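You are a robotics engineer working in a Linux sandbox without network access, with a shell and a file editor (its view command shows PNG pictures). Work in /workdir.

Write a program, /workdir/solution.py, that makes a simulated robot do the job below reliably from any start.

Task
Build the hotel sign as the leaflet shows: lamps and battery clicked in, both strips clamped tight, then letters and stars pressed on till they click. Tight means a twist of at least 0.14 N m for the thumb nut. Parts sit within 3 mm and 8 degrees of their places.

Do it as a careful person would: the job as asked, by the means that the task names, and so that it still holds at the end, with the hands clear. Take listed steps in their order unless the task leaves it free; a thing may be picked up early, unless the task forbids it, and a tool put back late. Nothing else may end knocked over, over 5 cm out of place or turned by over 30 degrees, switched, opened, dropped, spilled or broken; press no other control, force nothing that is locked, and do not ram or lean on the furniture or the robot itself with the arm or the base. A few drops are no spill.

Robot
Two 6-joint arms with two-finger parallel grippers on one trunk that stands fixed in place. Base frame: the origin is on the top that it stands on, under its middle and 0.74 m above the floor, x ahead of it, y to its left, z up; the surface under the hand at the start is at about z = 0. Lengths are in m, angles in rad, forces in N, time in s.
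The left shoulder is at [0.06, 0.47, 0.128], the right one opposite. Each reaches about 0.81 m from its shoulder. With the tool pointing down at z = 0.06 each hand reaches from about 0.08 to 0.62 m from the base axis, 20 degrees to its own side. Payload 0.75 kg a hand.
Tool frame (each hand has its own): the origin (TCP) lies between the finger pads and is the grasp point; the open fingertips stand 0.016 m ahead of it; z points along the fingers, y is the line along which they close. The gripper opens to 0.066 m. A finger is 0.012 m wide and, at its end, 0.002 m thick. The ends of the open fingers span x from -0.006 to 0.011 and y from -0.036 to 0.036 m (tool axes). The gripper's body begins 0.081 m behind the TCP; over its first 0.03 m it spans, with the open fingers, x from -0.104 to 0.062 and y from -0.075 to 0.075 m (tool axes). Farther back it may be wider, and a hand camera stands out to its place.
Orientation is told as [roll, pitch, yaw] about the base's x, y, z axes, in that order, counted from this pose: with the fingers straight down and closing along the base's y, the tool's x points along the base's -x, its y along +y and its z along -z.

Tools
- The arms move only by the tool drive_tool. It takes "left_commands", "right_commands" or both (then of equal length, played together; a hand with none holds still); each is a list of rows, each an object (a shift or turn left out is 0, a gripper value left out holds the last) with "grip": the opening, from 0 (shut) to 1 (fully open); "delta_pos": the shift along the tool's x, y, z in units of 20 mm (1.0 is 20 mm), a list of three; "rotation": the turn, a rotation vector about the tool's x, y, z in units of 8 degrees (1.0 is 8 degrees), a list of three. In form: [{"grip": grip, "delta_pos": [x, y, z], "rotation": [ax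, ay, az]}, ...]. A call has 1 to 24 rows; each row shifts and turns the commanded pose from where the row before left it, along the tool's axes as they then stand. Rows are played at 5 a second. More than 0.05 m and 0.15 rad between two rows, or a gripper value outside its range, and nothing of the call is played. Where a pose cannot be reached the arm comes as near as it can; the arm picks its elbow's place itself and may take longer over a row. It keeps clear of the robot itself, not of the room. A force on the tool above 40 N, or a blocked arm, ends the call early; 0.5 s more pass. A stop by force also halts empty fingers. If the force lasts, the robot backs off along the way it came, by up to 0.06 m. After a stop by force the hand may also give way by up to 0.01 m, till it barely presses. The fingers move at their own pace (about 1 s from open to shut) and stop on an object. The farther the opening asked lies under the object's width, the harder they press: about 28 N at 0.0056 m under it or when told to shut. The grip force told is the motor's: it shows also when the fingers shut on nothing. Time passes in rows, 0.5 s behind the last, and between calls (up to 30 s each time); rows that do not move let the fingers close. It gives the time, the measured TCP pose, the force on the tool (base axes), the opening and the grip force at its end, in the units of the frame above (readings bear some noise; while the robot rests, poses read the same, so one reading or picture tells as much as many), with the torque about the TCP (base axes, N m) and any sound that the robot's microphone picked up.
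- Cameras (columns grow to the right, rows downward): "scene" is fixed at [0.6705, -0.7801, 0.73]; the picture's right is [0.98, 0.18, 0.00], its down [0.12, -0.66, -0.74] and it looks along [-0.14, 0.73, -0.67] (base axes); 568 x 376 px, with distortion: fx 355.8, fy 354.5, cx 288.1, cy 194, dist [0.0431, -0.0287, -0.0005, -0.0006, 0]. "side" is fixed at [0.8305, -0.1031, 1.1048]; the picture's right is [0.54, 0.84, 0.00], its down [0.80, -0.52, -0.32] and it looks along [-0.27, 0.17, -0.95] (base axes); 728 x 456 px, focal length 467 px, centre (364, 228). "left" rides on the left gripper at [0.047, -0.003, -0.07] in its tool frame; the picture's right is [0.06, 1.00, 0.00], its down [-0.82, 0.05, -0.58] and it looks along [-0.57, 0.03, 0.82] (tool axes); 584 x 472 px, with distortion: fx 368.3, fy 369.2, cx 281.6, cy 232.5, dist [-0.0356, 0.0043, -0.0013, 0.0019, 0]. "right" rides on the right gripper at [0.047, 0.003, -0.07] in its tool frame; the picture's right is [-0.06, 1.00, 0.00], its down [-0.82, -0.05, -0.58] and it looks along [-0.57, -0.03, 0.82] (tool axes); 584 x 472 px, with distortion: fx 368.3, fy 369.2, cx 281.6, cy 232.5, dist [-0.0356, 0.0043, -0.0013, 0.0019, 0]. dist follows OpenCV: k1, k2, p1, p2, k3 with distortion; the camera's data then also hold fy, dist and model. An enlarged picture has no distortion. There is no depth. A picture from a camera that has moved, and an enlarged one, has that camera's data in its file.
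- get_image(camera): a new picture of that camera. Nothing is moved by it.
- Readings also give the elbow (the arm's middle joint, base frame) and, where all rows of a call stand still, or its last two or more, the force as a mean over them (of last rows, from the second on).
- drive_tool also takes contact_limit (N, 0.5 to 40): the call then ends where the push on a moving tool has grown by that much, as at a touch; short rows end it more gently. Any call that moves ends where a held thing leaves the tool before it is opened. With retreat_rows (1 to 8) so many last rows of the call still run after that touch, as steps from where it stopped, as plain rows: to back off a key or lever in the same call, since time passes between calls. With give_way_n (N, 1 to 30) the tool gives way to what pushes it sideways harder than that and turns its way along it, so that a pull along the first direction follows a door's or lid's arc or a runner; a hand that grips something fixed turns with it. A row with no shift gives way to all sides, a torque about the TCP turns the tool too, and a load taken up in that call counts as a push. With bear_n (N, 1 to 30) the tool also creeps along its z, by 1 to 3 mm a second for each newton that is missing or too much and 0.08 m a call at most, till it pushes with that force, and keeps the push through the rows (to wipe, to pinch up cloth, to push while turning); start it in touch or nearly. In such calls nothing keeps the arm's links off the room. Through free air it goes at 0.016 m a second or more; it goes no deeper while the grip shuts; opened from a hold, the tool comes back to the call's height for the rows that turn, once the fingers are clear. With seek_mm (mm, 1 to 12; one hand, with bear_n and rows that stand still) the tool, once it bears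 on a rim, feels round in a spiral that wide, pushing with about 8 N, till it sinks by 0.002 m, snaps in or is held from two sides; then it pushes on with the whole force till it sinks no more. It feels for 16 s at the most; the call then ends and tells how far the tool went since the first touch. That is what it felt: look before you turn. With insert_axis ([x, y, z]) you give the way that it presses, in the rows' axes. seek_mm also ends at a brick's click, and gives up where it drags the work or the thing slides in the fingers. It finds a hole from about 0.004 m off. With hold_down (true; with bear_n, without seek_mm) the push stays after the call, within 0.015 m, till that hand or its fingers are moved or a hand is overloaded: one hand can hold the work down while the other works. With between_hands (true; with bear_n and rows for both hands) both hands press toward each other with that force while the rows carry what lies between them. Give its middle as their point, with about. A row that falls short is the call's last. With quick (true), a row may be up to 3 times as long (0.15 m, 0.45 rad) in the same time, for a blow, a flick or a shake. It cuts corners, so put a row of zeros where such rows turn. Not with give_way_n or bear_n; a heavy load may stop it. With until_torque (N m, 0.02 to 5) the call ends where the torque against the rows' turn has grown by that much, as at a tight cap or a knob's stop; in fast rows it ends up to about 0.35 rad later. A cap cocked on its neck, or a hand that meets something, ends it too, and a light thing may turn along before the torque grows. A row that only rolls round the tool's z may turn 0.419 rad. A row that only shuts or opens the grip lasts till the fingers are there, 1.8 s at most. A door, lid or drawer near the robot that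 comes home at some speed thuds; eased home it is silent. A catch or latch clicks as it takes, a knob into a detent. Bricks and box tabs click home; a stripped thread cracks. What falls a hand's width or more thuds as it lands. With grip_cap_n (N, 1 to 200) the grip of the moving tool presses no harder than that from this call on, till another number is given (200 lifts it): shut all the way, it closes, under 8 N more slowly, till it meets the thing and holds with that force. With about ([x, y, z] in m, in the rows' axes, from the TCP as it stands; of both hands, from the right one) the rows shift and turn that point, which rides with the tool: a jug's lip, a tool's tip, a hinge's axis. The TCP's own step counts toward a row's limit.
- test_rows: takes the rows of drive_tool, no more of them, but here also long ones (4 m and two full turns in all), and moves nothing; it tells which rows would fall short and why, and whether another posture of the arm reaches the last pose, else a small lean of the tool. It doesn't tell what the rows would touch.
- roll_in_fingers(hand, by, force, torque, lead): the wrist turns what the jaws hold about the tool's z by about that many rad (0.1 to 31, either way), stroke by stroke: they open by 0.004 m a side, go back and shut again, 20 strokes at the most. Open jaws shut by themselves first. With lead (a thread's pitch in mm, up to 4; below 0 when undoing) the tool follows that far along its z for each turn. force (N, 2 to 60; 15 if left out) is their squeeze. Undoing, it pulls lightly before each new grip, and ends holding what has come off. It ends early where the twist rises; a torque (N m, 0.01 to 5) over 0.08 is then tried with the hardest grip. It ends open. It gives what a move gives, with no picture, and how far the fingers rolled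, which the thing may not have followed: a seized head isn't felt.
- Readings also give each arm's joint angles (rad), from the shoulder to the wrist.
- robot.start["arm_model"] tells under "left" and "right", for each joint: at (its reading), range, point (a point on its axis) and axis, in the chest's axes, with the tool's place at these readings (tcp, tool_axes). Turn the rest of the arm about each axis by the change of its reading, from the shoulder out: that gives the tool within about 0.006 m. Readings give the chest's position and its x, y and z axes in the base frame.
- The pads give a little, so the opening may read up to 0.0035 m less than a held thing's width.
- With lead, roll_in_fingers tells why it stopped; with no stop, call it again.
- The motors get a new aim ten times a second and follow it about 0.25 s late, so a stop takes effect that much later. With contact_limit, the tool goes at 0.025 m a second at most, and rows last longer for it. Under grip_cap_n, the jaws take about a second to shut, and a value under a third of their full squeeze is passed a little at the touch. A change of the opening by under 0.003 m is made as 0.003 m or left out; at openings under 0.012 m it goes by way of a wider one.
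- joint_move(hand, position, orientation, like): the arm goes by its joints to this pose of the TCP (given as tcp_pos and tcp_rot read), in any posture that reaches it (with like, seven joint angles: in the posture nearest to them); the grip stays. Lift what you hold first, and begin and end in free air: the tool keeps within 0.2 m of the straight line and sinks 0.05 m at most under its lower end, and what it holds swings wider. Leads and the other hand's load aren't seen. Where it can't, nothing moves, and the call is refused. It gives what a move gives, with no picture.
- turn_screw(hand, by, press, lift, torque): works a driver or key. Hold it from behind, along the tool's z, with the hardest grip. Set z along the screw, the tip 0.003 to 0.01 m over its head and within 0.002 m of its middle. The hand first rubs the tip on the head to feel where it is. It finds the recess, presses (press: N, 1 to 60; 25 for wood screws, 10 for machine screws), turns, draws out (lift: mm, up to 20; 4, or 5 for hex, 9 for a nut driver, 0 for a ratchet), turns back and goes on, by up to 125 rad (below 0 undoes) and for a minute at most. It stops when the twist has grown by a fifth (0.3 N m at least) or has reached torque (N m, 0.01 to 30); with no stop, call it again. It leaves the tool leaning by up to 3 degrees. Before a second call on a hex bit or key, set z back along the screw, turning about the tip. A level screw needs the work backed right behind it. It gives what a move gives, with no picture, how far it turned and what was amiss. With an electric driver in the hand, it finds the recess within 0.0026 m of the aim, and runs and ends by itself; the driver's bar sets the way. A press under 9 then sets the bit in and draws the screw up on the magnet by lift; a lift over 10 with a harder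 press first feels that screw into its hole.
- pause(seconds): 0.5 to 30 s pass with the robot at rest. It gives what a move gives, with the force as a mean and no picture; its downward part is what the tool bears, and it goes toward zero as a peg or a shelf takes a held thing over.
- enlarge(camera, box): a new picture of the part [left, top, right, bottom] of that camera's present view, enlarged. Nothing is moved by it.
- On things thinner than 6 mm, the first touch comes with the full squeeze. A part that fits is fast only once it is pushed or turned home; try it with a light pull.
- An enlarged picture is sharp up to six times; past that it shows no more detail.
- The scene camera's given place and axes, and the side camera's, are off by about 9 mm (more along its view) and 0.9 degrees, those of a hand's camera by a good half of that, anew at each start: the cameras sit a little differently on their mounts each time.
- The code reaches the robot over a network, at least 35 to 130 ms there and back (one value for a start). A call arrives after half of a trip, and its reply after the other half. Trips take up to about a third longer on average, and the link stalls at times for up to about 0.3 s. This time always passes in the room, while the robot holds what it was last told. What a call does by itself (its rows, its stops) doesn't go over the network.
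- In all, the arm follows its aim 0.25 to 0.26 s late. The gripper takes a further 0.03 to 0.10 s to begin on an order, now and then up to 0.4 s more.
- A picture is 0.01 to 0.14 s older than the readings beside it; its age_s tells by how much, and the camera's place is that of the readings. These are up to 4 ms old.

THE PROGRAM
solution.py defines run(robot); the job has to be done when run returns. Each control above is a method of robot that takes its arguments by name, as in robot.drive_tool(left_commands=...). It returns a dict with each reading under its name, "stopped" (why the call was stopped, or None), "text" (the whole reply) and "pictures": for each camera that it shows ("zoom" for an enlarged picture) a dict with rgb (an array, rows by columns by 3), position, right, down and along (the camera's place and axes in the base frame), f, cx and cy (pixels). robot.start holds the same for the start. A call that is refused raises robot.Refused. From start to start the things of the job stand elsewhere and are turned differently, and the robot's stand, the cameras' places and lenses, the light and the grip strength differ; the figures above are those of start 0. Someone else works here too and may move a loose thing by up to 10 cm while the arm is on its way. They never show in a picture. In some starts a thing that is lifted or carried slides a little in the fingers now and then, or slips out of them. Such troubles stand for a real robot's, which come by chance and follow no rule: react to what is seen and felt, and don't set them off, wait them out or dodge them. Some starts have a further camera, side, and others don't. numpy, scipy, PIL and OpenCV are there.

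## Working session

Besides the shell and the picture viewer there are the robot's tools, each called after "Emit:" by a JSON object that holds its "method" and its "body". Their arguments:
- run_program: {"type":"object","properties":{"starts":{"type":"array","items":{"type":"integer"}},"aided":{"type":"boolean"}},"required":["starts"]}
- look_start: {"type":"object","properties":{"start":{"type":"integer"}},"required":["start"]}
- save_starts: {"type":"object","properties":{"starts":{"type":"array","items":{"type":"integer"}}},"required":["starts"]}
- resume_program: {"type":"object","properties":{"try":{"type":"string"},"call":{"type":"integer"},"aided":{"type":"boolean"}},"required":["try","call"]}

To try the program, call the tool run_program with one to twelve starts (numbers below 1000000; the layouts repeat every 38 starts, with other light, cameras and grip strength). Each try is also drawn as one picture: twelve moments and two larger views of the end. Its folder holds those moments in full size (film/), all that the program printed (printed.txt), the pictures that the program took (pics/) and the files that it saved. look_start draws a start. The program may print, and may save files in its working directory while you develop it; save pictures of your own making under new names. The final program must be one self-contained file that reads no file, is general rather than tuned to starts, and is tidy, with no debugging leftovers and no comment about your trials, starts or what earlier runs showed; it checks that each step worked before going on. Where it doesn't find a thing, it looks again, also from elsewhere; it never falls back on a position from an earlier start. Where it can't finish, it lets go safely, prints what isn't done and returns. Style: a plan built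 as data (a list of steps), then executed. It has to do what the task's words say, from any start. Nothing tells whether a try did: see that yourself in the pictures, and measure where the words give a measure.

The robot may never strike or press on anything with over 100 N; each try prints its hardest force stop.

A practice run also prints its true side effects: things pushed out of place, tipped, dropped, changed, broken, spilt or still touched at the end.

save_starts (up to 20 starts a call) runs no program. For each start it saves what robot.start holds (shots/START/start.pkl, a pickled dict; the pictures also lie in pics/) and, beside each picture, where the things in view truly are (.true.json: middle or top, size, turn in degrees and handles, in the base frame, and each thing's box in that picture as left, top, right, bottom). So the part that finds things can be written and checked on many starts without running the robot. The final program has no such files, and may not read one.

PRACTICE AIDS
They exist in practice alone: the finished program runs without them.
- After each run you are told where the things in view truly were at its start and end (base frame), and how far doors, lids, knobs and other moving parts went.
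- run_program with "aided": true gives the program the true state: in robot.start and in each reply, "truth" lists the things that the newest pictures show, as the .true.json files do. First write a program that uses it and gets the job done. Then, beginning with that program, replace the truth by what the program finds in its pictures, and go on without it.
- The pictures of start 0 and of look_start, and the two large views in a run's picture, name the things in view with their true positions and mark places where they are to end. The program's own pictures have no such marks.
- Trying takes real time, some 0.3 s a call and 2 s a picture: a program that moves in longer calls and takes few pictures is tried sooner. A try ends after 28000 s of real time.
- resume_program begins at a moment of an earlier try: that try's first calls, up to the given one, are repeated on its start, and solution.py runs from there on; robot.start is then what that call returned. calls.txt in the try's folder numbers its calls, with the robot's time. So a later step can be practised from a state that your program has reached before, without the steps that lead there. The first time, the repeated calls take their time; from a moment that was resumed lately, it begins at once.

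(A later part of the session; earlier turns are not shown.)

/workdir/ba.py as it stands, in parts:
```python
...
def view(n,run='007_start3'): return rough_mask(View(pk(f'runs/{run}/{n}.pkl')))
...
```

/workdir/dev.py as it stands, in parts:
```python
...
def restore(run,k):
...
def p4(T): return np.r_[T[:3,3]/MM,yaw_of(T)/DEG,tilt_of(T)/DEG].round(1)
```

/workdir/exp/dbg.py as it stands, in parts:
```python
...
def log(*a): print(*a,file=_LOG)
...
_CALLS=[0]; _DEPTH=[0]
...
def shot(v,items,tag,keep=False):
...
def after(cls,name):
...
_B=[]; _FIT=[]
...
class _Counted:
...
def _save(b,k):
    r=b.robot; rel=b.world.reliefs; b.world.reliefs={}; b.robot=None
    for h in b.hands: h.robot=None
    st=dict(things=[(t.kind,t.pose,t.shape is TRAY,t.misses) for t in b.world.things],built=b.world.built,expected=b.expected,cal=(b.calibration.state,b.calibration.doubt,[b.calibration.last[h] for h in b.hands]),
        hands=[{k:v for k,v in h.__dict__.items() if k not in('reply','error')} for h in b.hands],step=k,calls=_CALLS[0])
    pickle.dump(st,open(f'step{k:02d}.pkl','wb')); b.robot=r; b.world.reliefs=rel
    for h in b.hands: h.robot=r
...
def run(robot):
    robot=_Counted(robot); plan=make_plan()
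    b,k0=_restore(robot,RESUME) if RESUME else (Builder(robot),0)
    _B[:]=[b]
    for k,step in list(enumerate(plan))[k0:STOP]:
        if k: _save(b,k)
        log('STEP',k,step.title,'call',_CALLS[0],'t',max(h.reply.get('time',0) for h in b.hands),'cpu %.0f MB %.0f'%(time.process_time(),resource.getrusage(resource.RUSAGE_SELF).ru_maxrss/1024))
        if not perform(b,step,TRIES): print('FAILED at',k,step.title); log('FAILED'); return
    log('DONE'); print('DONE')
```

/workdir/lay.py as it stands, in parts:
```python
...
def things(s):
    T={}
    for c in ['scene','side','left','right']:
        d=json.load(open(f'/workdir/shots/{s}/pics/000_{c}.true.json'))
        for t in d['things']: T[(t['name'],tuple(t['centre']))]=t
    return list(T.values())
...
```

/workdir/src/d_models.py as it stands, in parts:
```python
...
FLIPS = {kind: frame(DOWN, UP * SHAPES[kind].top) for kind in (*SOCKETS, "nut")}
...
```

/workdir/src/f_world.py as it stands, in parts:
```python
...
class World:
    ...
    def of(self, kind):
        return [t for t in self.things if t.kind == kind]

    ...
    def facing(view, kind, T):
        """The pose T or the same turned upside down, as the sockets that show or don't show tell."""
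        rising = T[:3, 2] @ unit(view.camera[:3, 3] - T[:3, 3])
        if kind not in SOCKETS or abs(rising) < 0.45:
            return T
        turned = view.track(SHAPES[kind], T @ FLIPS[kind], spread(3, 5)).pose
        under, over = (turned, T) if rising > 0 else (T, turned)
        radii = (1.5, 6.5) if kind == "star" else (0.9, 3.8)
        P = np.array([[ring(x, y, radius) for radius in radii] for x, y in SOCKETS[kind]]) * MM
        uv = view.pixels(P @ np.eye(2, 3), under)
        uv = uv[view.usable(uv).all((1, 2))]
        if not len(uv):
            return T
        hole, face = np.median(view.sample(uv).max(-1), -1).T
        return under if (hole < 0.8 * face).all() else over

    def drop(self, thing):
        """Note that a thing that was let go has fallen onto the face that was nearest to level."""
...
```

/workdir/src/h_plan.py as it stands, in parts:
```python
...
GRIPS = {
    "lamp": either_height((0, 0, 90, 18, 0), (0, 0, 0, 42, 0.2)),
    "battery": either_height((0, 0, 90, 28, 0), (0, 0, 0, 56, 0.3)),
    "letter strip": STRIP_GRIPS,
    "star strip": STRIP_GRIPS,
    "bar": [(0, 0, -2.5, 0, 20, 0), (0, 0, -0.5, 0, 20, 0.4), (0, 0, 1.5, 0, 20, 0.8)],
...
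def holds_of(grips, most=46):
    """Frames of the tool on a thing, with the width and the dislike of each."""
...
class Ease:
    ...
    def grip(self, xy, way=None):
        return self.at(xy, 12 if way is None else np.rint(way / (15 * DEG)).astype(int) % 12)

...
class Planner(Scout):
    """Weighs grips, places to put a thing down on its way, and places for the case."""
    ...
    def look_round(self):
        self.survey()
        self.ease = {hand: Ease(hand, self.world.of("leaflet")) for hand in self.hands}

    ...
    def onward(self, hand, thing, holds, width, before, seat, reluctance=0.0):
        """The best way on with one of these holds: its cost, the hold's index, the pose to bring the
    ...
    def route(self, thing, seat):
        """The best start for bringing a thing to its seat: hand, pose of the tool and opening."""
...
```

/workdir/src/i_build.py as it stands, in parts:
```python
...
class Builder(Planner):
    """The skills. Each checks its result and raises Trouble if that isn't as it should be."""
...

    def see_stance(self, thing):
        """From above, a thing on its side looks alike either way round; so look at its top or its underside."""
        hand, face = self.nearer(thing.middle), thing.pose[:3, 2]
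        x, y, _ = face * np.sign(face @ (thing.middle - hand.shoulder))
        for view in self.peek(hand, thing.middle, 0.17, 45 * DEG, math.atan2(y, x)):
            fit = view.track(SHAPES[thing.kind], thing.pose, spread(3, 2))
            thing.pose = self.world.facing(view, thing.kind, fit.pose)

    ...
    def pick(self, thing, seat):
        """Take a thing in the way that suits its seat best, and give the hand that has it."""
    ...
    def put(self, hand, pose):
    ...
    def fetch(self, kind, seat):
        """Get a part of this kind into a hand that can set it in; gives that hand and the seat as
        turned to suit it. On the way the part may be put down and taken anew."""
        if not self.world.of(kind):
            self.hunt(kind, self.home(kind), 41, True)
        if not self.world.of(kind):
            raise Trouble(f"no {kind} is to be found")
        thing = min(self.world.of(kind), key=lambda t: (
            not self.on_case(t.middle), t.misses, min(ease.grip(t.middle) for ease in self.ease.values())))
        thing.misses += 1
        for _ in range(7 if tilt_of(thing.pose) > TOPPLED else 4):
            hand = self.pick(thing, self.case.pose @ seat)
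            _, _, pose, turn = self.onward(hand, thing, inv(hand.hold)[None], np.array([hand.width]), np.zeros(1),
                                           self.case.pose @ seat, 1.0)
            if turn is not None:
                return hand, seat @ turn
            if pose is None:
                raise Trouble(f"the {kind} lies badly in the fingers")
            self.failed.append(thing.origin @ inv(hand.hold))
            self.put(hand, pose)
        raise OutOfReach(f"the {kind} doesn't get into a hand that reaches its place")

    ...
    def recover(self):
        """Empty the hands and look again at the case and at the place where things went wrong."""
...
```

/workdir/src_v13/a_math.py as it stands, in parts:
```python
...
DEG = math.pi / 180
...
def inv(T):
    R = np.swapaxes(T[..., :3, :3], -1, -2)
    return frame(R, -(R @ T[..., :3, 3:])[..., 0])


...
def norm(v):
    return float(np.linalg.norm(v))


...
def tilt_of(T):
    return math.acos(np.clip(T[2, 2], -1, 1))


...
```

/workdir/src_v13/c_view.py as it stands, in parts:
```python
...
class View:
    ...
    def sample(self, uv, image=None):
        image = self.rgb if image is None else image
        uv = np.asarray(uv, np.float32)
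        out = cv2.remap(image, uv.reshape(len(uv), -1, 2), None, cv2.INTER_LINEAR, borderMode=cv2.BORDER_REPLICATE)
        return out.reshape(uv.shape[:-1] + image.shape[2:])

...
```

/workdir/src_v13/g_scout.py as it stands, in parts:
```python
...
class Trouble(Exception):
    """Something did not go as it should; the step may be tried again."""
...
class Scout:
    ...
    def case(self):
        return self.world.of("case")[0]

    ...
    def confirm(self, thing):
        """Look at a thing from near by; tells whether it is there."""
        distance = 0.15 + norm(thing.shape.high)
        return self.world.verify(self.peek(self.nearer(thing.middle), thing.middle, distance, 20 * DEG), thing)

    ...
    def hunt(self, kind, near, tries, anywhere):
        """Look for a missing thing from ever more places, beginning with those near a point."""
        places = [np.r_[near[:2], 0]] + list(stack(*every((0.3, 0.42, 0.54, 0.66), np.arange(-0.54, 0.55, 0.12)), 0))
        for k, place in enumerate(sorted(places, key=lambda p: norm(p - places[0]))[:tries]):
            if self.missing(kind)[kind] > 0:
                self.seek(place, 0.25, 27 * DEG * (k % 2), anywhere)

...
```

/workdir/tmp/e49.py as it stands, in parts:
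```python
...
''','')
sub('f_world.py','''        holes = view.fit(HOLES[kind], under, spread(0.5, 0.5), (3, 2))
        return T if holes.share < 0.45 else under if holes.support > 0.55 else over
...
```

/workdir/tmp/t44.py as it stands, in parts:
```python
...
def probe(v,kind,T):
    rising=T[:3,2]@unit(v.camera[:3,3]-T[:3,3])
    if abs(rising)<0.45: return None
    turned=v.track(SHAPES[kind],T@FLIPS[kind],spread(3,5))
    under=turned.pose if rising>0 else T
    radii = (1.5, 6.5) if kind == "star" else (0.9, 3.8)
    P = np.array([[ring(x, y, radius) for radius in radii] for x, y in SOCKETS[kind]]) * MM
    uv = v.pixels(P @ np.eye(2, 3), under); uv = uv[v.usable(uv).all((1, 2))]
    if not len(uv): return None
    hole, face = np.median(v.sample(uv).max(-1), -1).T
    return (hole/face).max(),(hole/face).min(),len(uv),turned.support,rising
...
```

```bash
cd /workdir && export PYTHONPATH=$PYTHONPATH:. && python3 - <<'EOF'
from tmp.ed import *
sub('f_world.py','''        hole, face = np.median(view.sample(uv).max(-1), -1).T
        return under if (hole < 0.8 * face).all() else over
''','''        hole, face = view.sample(uv).max(-1).swapaxes(0, 1)
        return under if (np.median(hole, 1) < 0.85 * np.percentile(face, 20, 1)).all() else over
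''')
sub('tmp/t44.py',"hole, face = np.median(v.sample(uv).max(-1), -1).T","hole, face = v.sample(uv).max(-1).swapaxes(0,1); hole=np.median(hole,1); face=np.percentile(face,20,1)")
EOF
cat > exp/flip.py <<'EOF'

_INV=[False]
_route0,_onward0=Planner.route,Planner.onward
def _twin(f):
    def g(s,*a):
        if not _INV[0]: return f(s,*a)
        _INV[0]=False
        thing=a[0] if f is _route0 else a[1]; F=FLIPS[thing.kind]; pose=thing.pose; thing.pose=pose@F
        try:
            if f is _route0: return f(s,*a)
            c,k,P,t=f(s,a[0],thing,inv(F)@a[2],*a[3:]); return c,k,None if P is None else P@inv(F),t
        finally: thing.pose=pose; _INV[0]=True
    return g
Planner.route,Planner.onward=_twin(_route0),_twin(_onward0)
@after(Builder,'see_stance')
def _(s,r,thing): log('  stance',p4(thing.pose),shot(_LAST[0],[(thing.shape,thing.pose)],'stance'))
def turn_over(b,kind,near,sign):
    n=0
    for tries in range(5):
        try:
            if tries: _INV[0]=False; b.recover()
            if not b.world.of(kind): b.hunt(kind,near[0],20,True)
            if not b.world.of(kind): log('LOST',kind); return False
            thing=min(b.world.of(kind),key=lambda t:norm(t.middle-near[0]))
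            for _ in range(6):
                near[0]=thing.middle
                if n and abs(thing.pose[2,2])>0.9: b.confirm(thing); log('  now',p4(thing.pose))
                if thing not in b.world.things: raise Trouble('gone')
                if thing.pose[2,2]*sign>0.9: log('TURNED',kind,sign,'picks',n,'tries',tries); print('TURNED',kind,sign,n,tries); return thing
                _INV[0]=sign<0; n+=1
                hand=b.pick(thing,None)
                _,_,pose,_=b.onward(hand,thing,inv(hand.hold)[None],np.array([hand.width]),np.zeros(1),None,1.0)
                _INV[0]=False
                if pose is None: raise Trouble('lies badly')
                b.failed.append(thing.origin@inv(hand.hold)); b.put(hand,pose)
        except Trouble as e: print(kind,sign,e); log('!!! T',e)
    _INV[0]=False; b.recover(); log('NOT TURNED',kind,sign); print('NOT TURNED',kind,sign)
def run(robot):
    b=Builder(_Counted(robot)); _B[:]=[b]; b.look_round(); _save(b,1)
    rng=np.random.default_rng(int(abs(b.case.pose[0,3])*1e6))
    for k,kind in enumerate(['lamp','star','battery']+list(rng.permutation(list('HOTEL'))[:2])):
        kind=str(kind); log('STEP',kind,'call',_CALLS[0],'cpu %.0f MB %.0f'%(time.process_time(),resource.getrusage(resource.RUSAGE_SELF).ru_maxrss/1024))
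        thing=min(b.world.of(kind),key=lambda t:min(e.grip(t.middle) for e in b.ease.values())); near=[thing.middle]
        thing=turn_over(b,kind,near,-1)
        if thing:
            b.world.things.remove(thing); b.scene=thing.middle; b.recover(); log('REFOUND',[p4(t.pose) for t in b.world.of(kind)])
            _save(b,k+2); turn_over(b,kind,near,1)
    log('DONE')
EOF
./mk.sh exp/flip.py; cat > tmp/t46.py <<'EOF'
from dev import *
b=restore('032_start39',2)
def lean(T): return round(math.acos(np.clip(-T[2,2],-1,1))/DEG*(1 if T[2,0]>=0 else -1))
for kind in ('lamp','star','battery','H','O','T','E','L'):
    th=min(b.world.of(kind),key=lambda t:min(e.grip(t.middle) for e in b.ease.values())); orig=th.pose
    th.pose=th.pose@FLIPS[kind]; msg=kind+' '+str(p4(orig))
    for i in range(6):
        t=time.process_time(); hand,T,op=b.route(th,None)
        if not hand: msg+=' NOWAY'; break
        hold=inv(th.pose)@T
        c,_,pose,turn=b.onward(hand,th,hold[None],np.array([min(holds_of(GRIPS[kind])[1],key=lambda x:abs(x+0.012-op))]),np.zeros(1),None,1.0)
        if pose is None: msg+=' STUCK'; break
        th.pose=pose; b.world.drop(th)
        msg+=f' | {hand.name[0]} {lean(T)}>{lean(pose@hold)} c{c:.1f} tilt {tilt_of(pose)/DEG:.0f} at {np.round(th.middle*1000)} {time.process_time()-t:.1f}s'
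        if th.pose[2,2]>0.9: break
    print(msg); th.pose=orig
import resource; print(resource.getrusage(resource.RUSAGE_SELF).ru_maxrss/1024)
EOF
python3 tmp/t46.py
```

```text
lamp [414.8 390.2   5.6  27.1   0.2] | l 43>-47 c18.2 tilt 90 at [330. 347.  21.] 2.2s | l 44>-46 c4.1 tilt 0 at [325. 343.   7.] 0.3s
star [449.4 227.6   5.7  62.2   0.2] | l 43>-50 c19.7 tilt 90 at [315. 324.  15.] 2.8s | l -50>43 c3.2 tilt 0 at [450. 218.  11.] 0.2s
battery [ 612.3 -226.2    6.7   62.7    0.7] | r -43>47 c17.4 tilt 90 at [ 341. -414.   28.] 1.9s | r -47>43 c3.2 tilt 0 at [ 300. -420.    8.] 0.3s
H [543.7 352.5   5.5  89.5   0.6] | l -33>47 c18.3 tilt 100 at [315. 199.  20.] 3.0s | l 35>-55 c4.9 tilt 0 at [563. 343.  12.] 0.3s
O [652.2 241.3   5.  105.8   0.1] | l -43>47 c17.3 tilt 90 at [307. 294.  20.] 2.1s | l -47>43 c3.2 tilt 0 at [300. 293.   7.] 0.3s
T [658.1 324.4   5.6  -3.8   0.4] | l 37>-53 c21.7 tilt 90 at [306. 303.  17.] 1.9s | l 44>-46 c4.1 tilt 0 at [312. 305.   7.] 0.3s
E [632.6 153.    6.2  75.7  10.6] | l -41>47 c17.3 tilt 90 at [319. 269.  20.] 2.1s | l -44>46 c3.3 tilt 0 at [475. 368.  12.] 0.3s
L [561.  219.    5.4  72.6   0.3] | l -55>35 c17.0 tilt 90 at [319. 294.  20.] 2.1s | l -47>43 c3.2 tilt 0 at [312. 205.   7.] 0.3s
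163.0390625
```

```bash
cd /workdir && ls && cat mk.sh && cat exp/flip.py && wc -l src/*.py solution.py
```

```text
__pycache__
ba.py
ba2.py
ba3.py
ba4.py
dev.py
err1.py
exp
lay.py
lay2.py
mk.sh
mont.py
pics
rect.py
runs
shots
sl.sh
solution.py
src
src_old
src_v10
src_v11
src_v12
src_v13
src_v2
src_v3
src_v4
src_v5
src_v6
src_v7
src_v8
src_v9
start0
tmp
#!/bin/bash
cd /workdir; cat src/[a-m]_*.py exp/dbg.py "$@" > solution.py; python3 -m py_compile solution.py

_INV=[False]
_route0,_onward0=Planner.route,Planner.onward
def _twin(f):
    def g(s,*a):
        if not _INV[0]: return f(s,*a)
        _INV[0]=False
        thing=a[0] if f is _route0 else a[1]; F=FLIPS[thing.kind]; pose=thing.pose; thing.pose=pose@F
        try:
            if f is _route0: return f(s,*a)
            c,k,P,t=f(s,a[0],thing,inv(F)@a[2],*a[3:]); return c,k,None if P is None else P@inv(F),t
        finally: thing.pose=pose; _INV[0]=True
    return g
Planner.route,Planner.onward=_twin(_route0),_twin(_onward0)
@after(Builder,'see_stance')
def _(s,r,thing): log('  stance',p4(thing.pose),shot(_LAST[0],[(thing.shape,thing.pose)],'stance'))
def turn_over(b,kind,near,sign):
    n=0
    for tries in range(5):
        try:
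            if tries: _INV[0]=False; b.recover()
            if not b.world.of(kind): b.hunt(kind,near[0],20,True)
            if not b.world.of(kind): log('LOST',kind); return False
            thing=min(b.world.of(kind),key=lambda t:norm(t.middle-near[0]))
            for _ in range(6):
                near[0]=thing.middle
                if n and abs(thing.pose[2,2])>0.9: b.confirm(thing); log('  now',p4(thing.pose))
                if thing not in b.world.things: raise Trouble('gone')
                if thing.pose[2,2]*sign>0.9: log('TURNED',kind,sign,'picks',n,'tries',tries); print('TURNED',kind,sign,n,tries); return thing
                _INV[0]=sign<0; n+=1
                hand=b.pick(thing,None)
                _,_,pose,_=b.onward(hand,thing,inv(hand.hold)[None],np.array([hand.width]),np.zeros(1),None,1.0)
                _INV[0]=False
                if pose is None: raise Trouble('lies badly')
                b.failed.append(thing.origin@inv(hand.hold)); b.put(hand,pose)
        except Trouble as e: print(kind,sign,e); log('!!! T',e)
    _INV[0]=False; b.recover(); log('NOT TURNED',kind,sign); print('NOT TURNED',kind,sign)
def run(robot):
    b=Builder(_Counted(robot)); _B[:]=[b]; b.look_round(); _save(b,1)
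    rng=np.random.default_rng(int(abs(b.case.pose[0,3])*1e6))
    for k,kind in enumerate(['lamp','star','battery']+list(rng.permutation(list('HOTEL'))[:2])):
        kind=str(kind); log('STEP',kind,'call',_CALLS[0],'cpu %.0f MB %.0f'%(time.process_time(),resource.getrusage(resource.RUSAGE_SELF).ru_maxrss/1024))
        thing=min(b.world.of(kind),key=lambda t:min(e.grip(t.middle) for e in b.ease.values())); near=[thing.middle]
        thing=turn_over(b,kind,near,-1)
        if thing:
            b.world.things.remove(thing); b.scene=thing.middle; b.recover(); log('REFOUND',[p4(t.pose) for t in b.world.of(kind)])
            _save(b,k+2); turn_over(b,kind,near,1)
    log('DONE')
   124 src/a_math.py
   126 src/b_shape.py
   241 src/c_view.py
   170 src/d_models.py
   320 src/e_hand.py
   304 src/f_world.py
   207 src/g_scout.py
   456 src/h_plan.py
   501 src/i_build.py
    60 src/j_run.py
  2692 solution.py
  5201 total
```

Emit:
{"method": "run_program", "body": {"starts": [39,40,67,70,73,74]}}

```text
start 39: the program ran to its end; ended at 786 s after 600 calls; force stops 0; side effects: none; picture: runs/033_start39/film.png
truly, at the start (base frame, m): light box case middle [0.543, -0.051, 0.024], turned 26.0 degrees; letter strip middle [0.543, -0.338, 0.022], turned -179.0 degrees; star strip middle [0.544, -0.42, 0.022], turned -179.0 degrees; clamp bar middle [0.472, -0.275, 0.02], turned 91.0 degrees; clamp bar middle [0.472, -0.223, 0.02], turned 91.0 degrees; lamp module middle [0.395, 0.164, 0.011], turned -146.0 degrees; lamp module middle [0.456, 0.3, 0.013], turned -113.0 degrees; lamp module middle [0.414, 0.395, 0.013], turned -152.0 degrees; lamp module middle [0.35, 0.421, 0.007], turned -120.0 degrees; battery pack middle [0.618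, -0.23, 0.014], turned 63.0 degrees; thumb nut middle [0.556, -0.224, 0.013], turned -98.0 degrees; thumb nut middle [0.679, -0.229, 0.013], turned 123.0 degrees; h-shaped letter middle [0.544, 0.359, 0.013], turned 91.0 degrees; o-shaped letter middle [0.652, 0.249, 0.013], turned 106.0 degrees; t-shaped letter middle [0.657, 0.332, 0.013], turned -4.0 degrees; e-shaped letter middle [0.633, 0.161, 0.011], turned 76.0 degrees
truly, at the end (base frame, m): light box case middle [0.543, -0.051, 0.024], turned 26.0 degrees; letter strip middle [0.543, -0.338, 0.022], turned -179.0 degrees; star strip middle [0.544, -0.42, 0.022], turned -179.0 degrees; clamp bar middle [0.472, -0.275, 0.02], turned 91.0 degrees; clamp bar middle [0.472, -0.223, 0.02], turned 91.0 degrees; lamp module middle [0.395, 0.164, 0.011], turned -146.0 degrees; lamp module middle [0.455, 0.3, 0.013], turned -113.0 degrees; lamp module middle [0.326, 0.095, 0.007], turned 41.0 degrees; lamp module middle [0.35, 0.421, 0.007], turned -120.0 degrees; battery pack middle [0.311, 0.208, 0.008], turned 180.0 degrees; thumb nut middle [0.556, -0.224, 0.013], turned -98.0 degrees; thumb nut middle [0.679, -0.229, 0.013], turned 123.0 degrees; h-shaped letter middle [0.549, 0.336, 0.013], turned -180.0 degrees; o-shaped letter middle [0.652, 0.249, 0.013], turned 106.0 degrees; t-shaped letter middle [0.657, 0.332, 0.013], turned -4.0 degrees; e-shaped letter middle [0.633, 0.161, 0.011], turned 76.0 degrees
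TURNED lamp -1 2 0
TURNED lamp 1 2 0
TURNED star -1 2 0
star 1 the arm was stopped on its way: stopped in row 23 (left hand): the held thing left the tool; the commanded pose is now the measured one
TURNED star 1 1 1
TURNED battery -1 2 0
TURNED battery 1 2 0
H -1 the H isn't where it was
TURNED H -1 3 1
TURNED H 1 4 0
TURNED L -1 2 0
TURNED L 1 3 0

start 40: the program ran to its end; ended at 776 s after 559 calls; force stops 0; side effects: none; picture: runs/033_start40/film.png
truly, at the start (base frame, m): light box case middle [0.54, -0.031, 0.024], turned -16.0 degrees; letter strip middle [0.53, -0.393, 0.022], turned 180.0 degrees; star strip middle [0.53, -0.475, 0.022], turned 180.0 degrees; clamp bar middle [0.46, -0.329, 0.02], turned 90.0 degrees; clamp bar middle [0.4, -0.276, 0.017], turned -89.0 degrees; lamp module middle [0.386, 0.148, 0.013], turned 179.0 degrees; lamp module middle [0.342, 0.288, 0.007], turned 169.0 degrees; lamp module middle [0.416, 0.247, 0.013], turned 55.0 degrees; lamp module middle [0.357, 0.353, 0.007], turned -15.0 degrees; battery pack middle [0.557, -0.306, 0.014], turned -101.0 degrees; thumb nut middle [0.65, -0.33, 0.013], turned 90.0 degrees; thumb nut middle [0.65, -0.278, 0.013], turned 90.0 degrees; h-shaped letter middle [0.567, 0.245, 0.013], turned 90.0 degrees; o-shaped letter middle [0.65, 0.191, 0.013], turned -94.0 degrees; t-shaped letter middle [0.629, 0.315, 0.013], turned 1.0 degrees; e-shaped letter middle [0.549, 0.111, 0.011], turned -90.0 degrees
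truly, at the end (base frame, m): light box case middle [0.54, -0.031, 0.024], turned -16.0 degrees; letter strip middle [0.53, -0.393, 0.022], turned 180.0 degrees; star strip middle [0.53, -0.475, 0.022], turned 180.0 degrees; clamp bar middle [0.46, -0.329, 0.02], turned 90.0 degrees; clamp bar middle [0.4, -0.276, 0.017], turned -89.0 degrees; lamp module middle [0.305, 0.157, 0.007], turned 180.0 degrees; lamp module middle [0.342, 0.288, 0.007], turned 169.0 degrees; lamp module middle [0.416, 0.247, 0.013], turned 55.0 degrees; lamp module middle [0.357, 0.353, 0.007], turned -15.0 degrees; battery pack middle [0.481, 0.207, 0.014], turned 100.0 degrees; thumb nut middle [0.65, -0.33, 0.013], turned 90.0 degrees; thumb nut middle [0.65, -0.278, 0.013], turned 90.0 degrees; h-shaped letter middle [0.357, 0.054, 0.007], turned -40.0 degrees; o-shaped letter middle [0.65, 0.191, 0.013], turned -94.0 degrees; t-shaped letter middle [0.629, 0.315, 0.013], turned 1.0 degrees; e-shaped letter middle [0.549, 0.111, 0.011], turned -90.0 degrees
TURNED lamp -1 2 0
TURNED lamp 1 2 0
TURNED star -1 2 0
star 1 the star isn't where it was
TURNED star 1 3 1
battery -1 the battery isn't where it was
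TURNED battery -1 3 1
TURNED battery 1 2 0
L -1 the L isn't where it was
L -1 the L isn't where it was
L -1 the L isn't where it was
L -1 the L isn't where it was
L -1 the L isn't where it was
NOT TURNED L -1
TURNED H -1 2 0
TURNED H 1 2 0

start 67: the program ran to its end; ended at 758 s after 563 calls; force stops 0; side effects: none; picture: runs/033_start67/film.png
truly, at the start (base frame, m): light box case middle [0.557, -0.033, 0.024], turned -52.0 degrees; letter strip middle [0.53, -0.343, 0.022], turned 180.0 degrees; star strip middle [0.53, -0.425, 0.022], turned 180.0 degrees; clamp bar middle [0.46, -0.279, 0.02], turned 90.0 degrees; clamp bar middle [0.46, -0.227, 0.02], turned 90.0 degrees; lamp module middle [0.661, 0.263, 0.013], turned -153.0 degrees; lamp module middle [0.392, 0.309, 0.013], turned -97.0 degrees; lamp module middle [0.456, 0.355, 0.013], turned 165.0 degrees; lamp module middle [0.382, 0.423, 0.012], turned -127.0 degrees; battery pack middle [0.564, -0.235, 0.014], turned 14.0 degrees; thumb nut middle [0.65, -0.28, 0.013], turned 90.0 degrees; thumb nut middle [0.65, -0.228, 0.013], turned 90.0 degrees; h-shaped letter middle [0.567, 0.295, 0.013], turned 90.0 degrees; o-shaped letter middle [0.642, 0.215, 0.013], turned 90.0 degrees; t-shaped letter middle [0.629, 0.349, 0.013], turned 161.0 degrees; e-shaped letter middle [0.481, 0.233, 0.013], turned 104.0 degrees
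truly, at the end (base frame, m): light box case middle [0.557, -0.033, 0.024], turned -52.0 degrees; letter strip middle [0.53, -0.343, 0.022], turned 180.0 degrees; star strip middle [0.53, -0.425, 0.022], turned 180.0 degrees; clamp bar middle [0.46, -0.279, 0.02], turned 90.0 degrees; clamp bar middle [0.46, -0.228, 0.02], turned 92.0 degrees; lamp module middle [0.661, 0.263, 0.013], turned -153.0 degrees; lamp module middle [0.392, 0.309, 0.013], turned -97.0 degrees; lamp module middle [0.456, 0.355, 0.013], turned 165.0 degrees; lamp module middle [0.304, 0.306, 0.007], turned 20.0 degrees; battery pack middle [0.314, 0.402, 0.008], turned -180.0 degrees; thumb nut middle [0.65, -0.28, 0.013], turned 90.0 degrees; thumb nut middle [0.65, -0.228, 0.013], turned 90.0 degrees; h-shaped letter middle [0.567, 0.295, 0.013], turned 90.0 degrees; o-shaped letter middle [0.642, 0.215, 0.013], turned 90.0 degrees; t-shaped letter middle [0.629, 0.349, 0.013], turned 161.0 degrees; e-shaped letter middle [0.466, 0.266, 0.013], turned -63.0 degrees
TURNED lamp -1 2 0
lamp 1 the lamp isn't where it was
TURNED lamp 1 3 1
TURNED star -1 2 0
star 1 the star isn't where it was
TURNED star 1 3 1
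TURNED battery -1 2 0
TURNED battery 1 2 0
TURNED L -1 2 0
TURNED L 1 2 0
TURNED E -1 2 0
TURNED E 1 2 0

start 70: the program ran to its end; ended at 779 s after 572 calls; force stops 0; side effects: none; picture: runs/033_start70/film.png
truly, at the start (base frame, m): light box case middle [0.466, -0.037, 0.024], turned 30.0 degrees; letter strip middle [0.48, -0.393, 0.022], turned 180.0 degrees; star strip middle [0.48, -0.475, 0.022], turned 180.0 degrees; clamp bar middle [0.425, -0.331, 0.02], turned -105.0 degrees; clamp bar middle [0.41, -0.277, 0.02], turned 90.0 degrees; lamp module middle [0.353, 0.153, 0.013], turned 105.0 degrees; lamp module middle [0.371, 0.27, 0.013], turned 178.0 degrees; lamp module middle [0.309, 0.318, 0.01], turned 28.0 degrees; lamp module middle [0.387, 0.308, 0.013], turned 13.0 degrees; battery pack middle [0.513, -0.308, 0.014], turned 91.0 degrees; thumb nut middle [0.576, -0.324, 0.013], turned -17.0 degrees; thumb nut middle [0.6, -0.278, 0.013], turned 90.0 degrees; h-shaped letter middle [0.517, 0.245, 0.013], turned 90.0 degrees; o-shaped letter middle [0.612, 0.133, 0.013], turned 100.0 degrees; t-shaped letter middle [0.605, 0.283, 0.013], turned -29.0 degrees; e-shaped letter middle [0.339, 0.218, 0.013], turned -155.0 degrees
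truly, at the end (base frame, m): light box case middle [0.466, -0.037, 0.024], turned 30.0 degrees; letter strip middle [0.48, -0.393, 0.022], turned 180.0 degrees; star strip middle [0.48, -0.475, 0.022], turned 180.0 degrees; clamp bar middle [0.425, -0.331, 0.02], turned -105.0 degrees; clamp bar middle [0.41, -0.277, 0.02], turned 90.0 degrees; lamp module middle [0.353, 0.153, 0.013], turned 105.0 degrees; lamp module middle [0.371, 0.27, 0.013], turned 178.0 degrees; lamp module middle [0.309, 0.318, 0.01], turned 27.0 degrees; lamp module middle [0.414, 0.181, 0.013], turned -120.0 degrees; battery pack middle [0.424, -0.208, 0.008], turned 179.0 degrees; thumb nut middle [0.576, -0.324, 0.013], turned -17.0 degrees; thumb nut middle [0.6, -0.278, 0.013], turned 90.0 degrees; h-shaped letter middle [0.337, 0.056, 0.007], turned 0.0 degrees; o-shaped letter middle [0.612, 0.133, 0.013], turned 100.0 degrees; t-shaped letter middle [0.605, 0.283, 0.013], turned -29.0 degrees; e-shaped letter middle [0.472, 0.294, 0.013], turned 79.0 degrees
TURNED lamp -1 2 0
TURNED lamp 1 2 0
star -1 the star isn't where it was
TURNED star -1 4 1
star 1 the star isn't where it was
TURNED star 1 1 1
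TURNED battery -1 3 0
TURNED battery 1 3 0
TURNED H -1 2 0
TURNED H 1 2 0
TURNED E -1 2 0
TURNED E 1 2 0

start 73: the program ran to its end; ended at 987 s after 693 calls; force stops 0; side effects: none; picture: runs/033_start73/film.png
truly, at the start (base frame, m): light box case middle [0.54, -0.007, 0.024], turned -112.0 degrees; letter strip middle [0.53, -0.343, 0.022], turned 180.0 degrees; star strip middle [0.53, -0.425, 0.022], turned 180.0 degrees; clamp bar middle [0.46, -0.279, 0.02], turned 90.0 degrees; clamp bar middle [0.46, -0.227, 0.02], turned 90.0 degrees; lamp module middle [0.394, 0.237, 0.013], turned 61.0 degrees; lamp module middle [0.393, 0.363, 0.012], turned 9.0 degrees; lamp module middle [0.364, 0.418, 0.007], turned -109.0 degrees; lamp module middle [0.491, 0.423, 0.013], turned -23.0 degrees; battery pack middle [0.568, -0.257, 0.014], turned 25.0 degrees; thumb nut middle [0.65, -0.28, 0.013], turned 90.0 degrees; thumb nut middle [0.631, -0.22, 0.013], turned -63.0 degrees; h-shaped letter middle [0.616, 0.334, 0.013], turned -127.0 degrees; o-shaped letter middle [0.657, 0.224, 0.013], turned 51.0 degrees; t-shaped letter middle [0.64, 0.401, 0.013], turned 2.0 degrees; e-shaped letter middle [0.558, 0.234, 0.013], turned 163.0 degrees
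truly, at the end (base frame, m): light box case middle [0.54, -0.007, 0.024], turned -112.0 degrees; letter strip middle [0.53, -0.343, 0.022], turned 180.0 degrees; star strip middle [0.53, -0.425, 0.022], turned 180.0 degrees; clamp bar middle [0.46, -0.279, 0.02], turned 90.0 degrees; clamp bar middle [0.46, -0.227, 0.02], turned 90.0 degrees; lamp module middle [0.394, 0.237, 0.013], turned 61.0 degrees; lamp module middle [0.312, 0.228, 0.007], turned 100.0 degrees; lamp module middle [0.28, 0.457, 0.007], turned -118.0 degrees; lamp module middle [0.492, 0.423, 0.013], turned -23.0 degrees; battery pack middle [0.362, 0.016, 0.008], turned 120.0 degrees; thumb nut middle [0.65, -0.28, 0.013], turned 90.0 degrees; thumb nut middle [0.631, -0.22, 0.013], turned -63.0 degrees; h-shaped letter middle [0.538, -0.016, 0.029], turned -142.0 degrees; o-shaped letter middle [0.658, 0.224, 0.013], turned 51.0 degrees; t-shaped letter middle [0.352, 0.155, 0.007], turned -159.0 degrees; e-shaped letter middle [0.558, 0.234, 0.013], turned 163.0 degrees
lamp -1 the lamp isn't where it was
TURNED lamp -1 3 1
TURNED lamp 1 2 0
TURNED star -1 2 0
TURNED star 1 2 0
TURNED battery -1 2 0
TURNED battery 1 2 0
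T -1 the fingers met something on their way down
T -1 the T has slipped
T -1 the T isn't where it was
TURNED T -1 8 3
TURNED T 1 2 0
TURNED H -1 2 0
TURNED H 1 2 0

start 74: the program ran to its end; ended at 704 s after 536 calls; force stops 0; side effects: none; picture: runs/033_start74/film.png
truly, at the start (base frame, m): light box case middle [0.521, -0.13, 0.024], turned 32.0 degrees; letter strip middle [0.53, -0.443, 0.022], turned 180.0 degrees; star strip middle [0.53, -0.525, 0.022], turned 180.0 degrees; clamp bar middle [0.46, -0.379, 0.02], turned 90.0 degrees; clamp bar middle [0.46, -0.327, 0.02], turned 90.0 degrees; lamp module middle [0.455, 0.132, 0.013], turned -179.0 degrees; lamp module middle [0.342, 0.214, 0.007], turned -93.0 degrees; lamp module middle [0.391, 0.297, 0.013], turned -98.0 degrees; lamp module middle [0.483, 0.319, 0.013], turned -44.0 degrees; battery pack middle [0.569, -0.329, 0.014], turned -154.0 degrees; thumb nut middle [0.574, -0.389, 0.013], turned 54.0 degrees; thumb nut middle [0.618, -0.384, 0.013], turned 30.0 degrees; h-shaped letter middle [0.56, 0.254, 0.013], turned -169.0 degrees; o-shaped letter middle [0.642, 0.115, 0.013], turned 90.0 degrees; t-shaped letter middle [0.643, 0.309, 0.013], turned -113.0 degrees; e-shaped letter middle [0.584, 0.164, 0.013], turned 151.0 degrees
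truly, at the end (base frame, m): light box case middle [0.521, -0.13, 0.024], turned 32.0 degrees; letter strip middle [0.53, -0.443, 0.022], turned 180.0 degrees; star strip middle [0.53, -0.525, 0.022], turned 180.0 degrees; clamp bar middle [0.46, -0.379, 0.02], turned 90.0 degrees; clamp bar middle [0.46, -0.327, 0.02], turned 90.0 degrees; lamp module middle [0.455, 0.132, 0.013], turned -179.0 degrees; lamp module middle [0.342, 0.214, 0.007], turned -93.0 degrees; lamp module middle [0.391, 0.297, 0.013], turned -98.0 degrees; lamp module middle [0.497, -0.146, 0.029], turned 32.0 degrees; battery pack middle [0.316, 0.414, 0.008], turned 101.0 degrees; thumb nut middle [0.574, -0.389, 0.013], turned 54.0 degrees; thumb nut middle [0.618, -0.384, 0.013], turned 30.0 degrees; h-shaped letter middle [0.56, 0.254, 0.013], turned -169.0 degrees; o-shaped letter middle [0.642, 0.115, 0.013], turned 90.0 degrees; t-shaped letter middle [0.643, 0.309, 0.013], turned -113.0 degrees; e-shaped letter middle [0.326, 0.33, 0.007], turned 21.0 degrees
TURNED lamp -1 2 0
lamp 1 the lamp isn't where it seemed to be
TURNED lamp 1 1 1
TURNED star -1 2 0
TURNED star 1 3 0
TURNED battery -1 2 0
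TURNED battery 1 2 0
TURNED L -1 2 0
TURNED L 1 2 0
TURNED E -1 4 0
TURNED E 1 2 0
```

```bash
cd /workdir && grep -v '^     ' runs/033_start40/log.txt | cut -c1-220 | sed -n 1,400p | awk '/STEP L/,/STEP H/'
```

```text
STEP L call 367 cpu 88 MB 233
  route L [572 169  21 140 180] ('left', 'lean', -43, 'open', 55, 'tip', [3, -12, 6], 'elbow 1.33')
  thing 0.62 [571.2 176.6   3.4 -64.    0.2] change [-3.9 -0.2 -3.4  0.5 -0.4 -0.3] v093
  thing 0.54 [570.6 175.9   3.1 -63.7   0.2] change [ 0.3 -0.8 -0.3 -0.1 -0.   0.4] v094
  load 0.86 K [ 3.  -0.  27.8] v095
  onward 20.3 ([300, 418, 20, 140, 90], 'REST', 'lean', 47, 'elbow 1.93') tip [  3.  -12.2   5.8] firm [inf]
  stance [295.  420.6  12.5 156.2  99.8] v096
  route L [284 411  13  49  80] ('left', 'lean', 44, 'open', 55, 'tip', [-9, 0, 7], 'elbow 2.08')
!!! TROUBLE in see_thing the L isn't where it was v097
!!! T the L isn't where it was
   case 0.77 [533.9 -32.1   0.1 -15.6   0. ] err [ 0.2 -0.2  0.4 -0.1  0.9 -1.5] v098
  find {'L': 1} L [277 419  11 -39  89]
  shots v099
  confirm L True 0.77 [275.1 418.7  17.7 -39.5  92.1] v100
  stance [ 283.8  425.5   17.4 -139.8   99.2] v101
  route L [272 418  13 -36  81] ('left', 'lean', 38, 'open', 25, 'tip', [-12, 4, 8], 'elbow 2.02')
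!!! TROUBLE in see_thing the L isn't where it was v102
!!! T the L isn't where it was
   case 0.77 [533.3 -31.2   0.1 -15.5   0.1] err [ 0.2 -0.2  0.4 -0.1  0.9 -1.5] v103
  find {'L': 1} L [278 418   8 -43  89]
  shots v104
  confirm L True 0.58 [274.8 418.7   7.  -44.   94.7] v105
  stance [ 284.2  427.6    8.5 -123.2   88.2] v106
  route L [274 418   6 -36  92] ('left', 'lean', -49, 'open', 25, 'tip', [-12, 4, 8], 'elbow 2.06')
!!! TROUBLE in see_thing the L isn't where it was v107
!!! T the L isn't where it was
   case 0.77 [534.  -32.5  -0.3 -15.6   0.1] err [ 0.2 -0.2  0.4 -0.1  0.9 -1.4] v108
  find {'L': 1} L [278 417   9 -43  89]
  shots v109
  confirm L True 0.57 [274.9 418.8   7.8 -44.5  94.6] v110
  stance [ 287.4  429.8   11.5 -142.2   95.9] v111
  route L [275 423   7 -40  84] ('left', 'lean', 38, 'open', 25, 'tip', [-12, 5, 8], 'elbow 2.00')
!!! TROUBLE in see_thing the L isn't where it was v112
!!! T the L isn't where it was
   case 0.75 [533.7 -32.2  -0.1 -15.5   0.1] err [ 0.2 -0.2  0.4 -0.1  0.9 -1.4] v113
  find {'L': 1} L [278 417   7 -44  89]
  shots v114
  confirm L False 0.54 [278.3 416.8   7.4 -43.5  89.1] v115
  find {'L': 1} L [275 418  12  50  91]
  shots v116
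  confirm L False 0.52 [274.9 418.1  12.1  50.3  90.9] v117
  find {'L': 1} L [276 437   7 136  88]
  shots v118
  confirm L True 0.65 [279.2 433.    6.9 133.4  87.4] v119
  stance [271.5 435.6   4.  132.8  87.9] v120
  route L [260 428   8  47  92] ('left', 'lean', -49, 'open', 55, 'tip', [-9, 0, 8], 'elbow 1.98')
!!! TROUBLE in see_thing the L isn't where it was v121
!!! T the L isn't where it was
   case 0.77 [533.5 -31.8   0.1 -15.7   0. ] err [ 0.2 -0.2  0.4 -0.1  0.9 -1.4] v122
  find {'L': 1} L [279 417   7 -44  89]
  shots v123
  confirm L False 0.43 [279.  416.5   6.5 -44.5  88.8] v124
  find {'L': 1} L [282 431   2 140  91]
  shots v125
  confirm L False 0.49 [282.3 430.6   1.6 140.2  90.6] v126
  find {'L': 1} L [275 436   7 137  88]
  shots v127
  confirm L True 0.65 [279.7 433.2   7.1 134.8  87.4] v128
NOT TURNED L -1
STEP H call 466 cpu 114 MB 233
```

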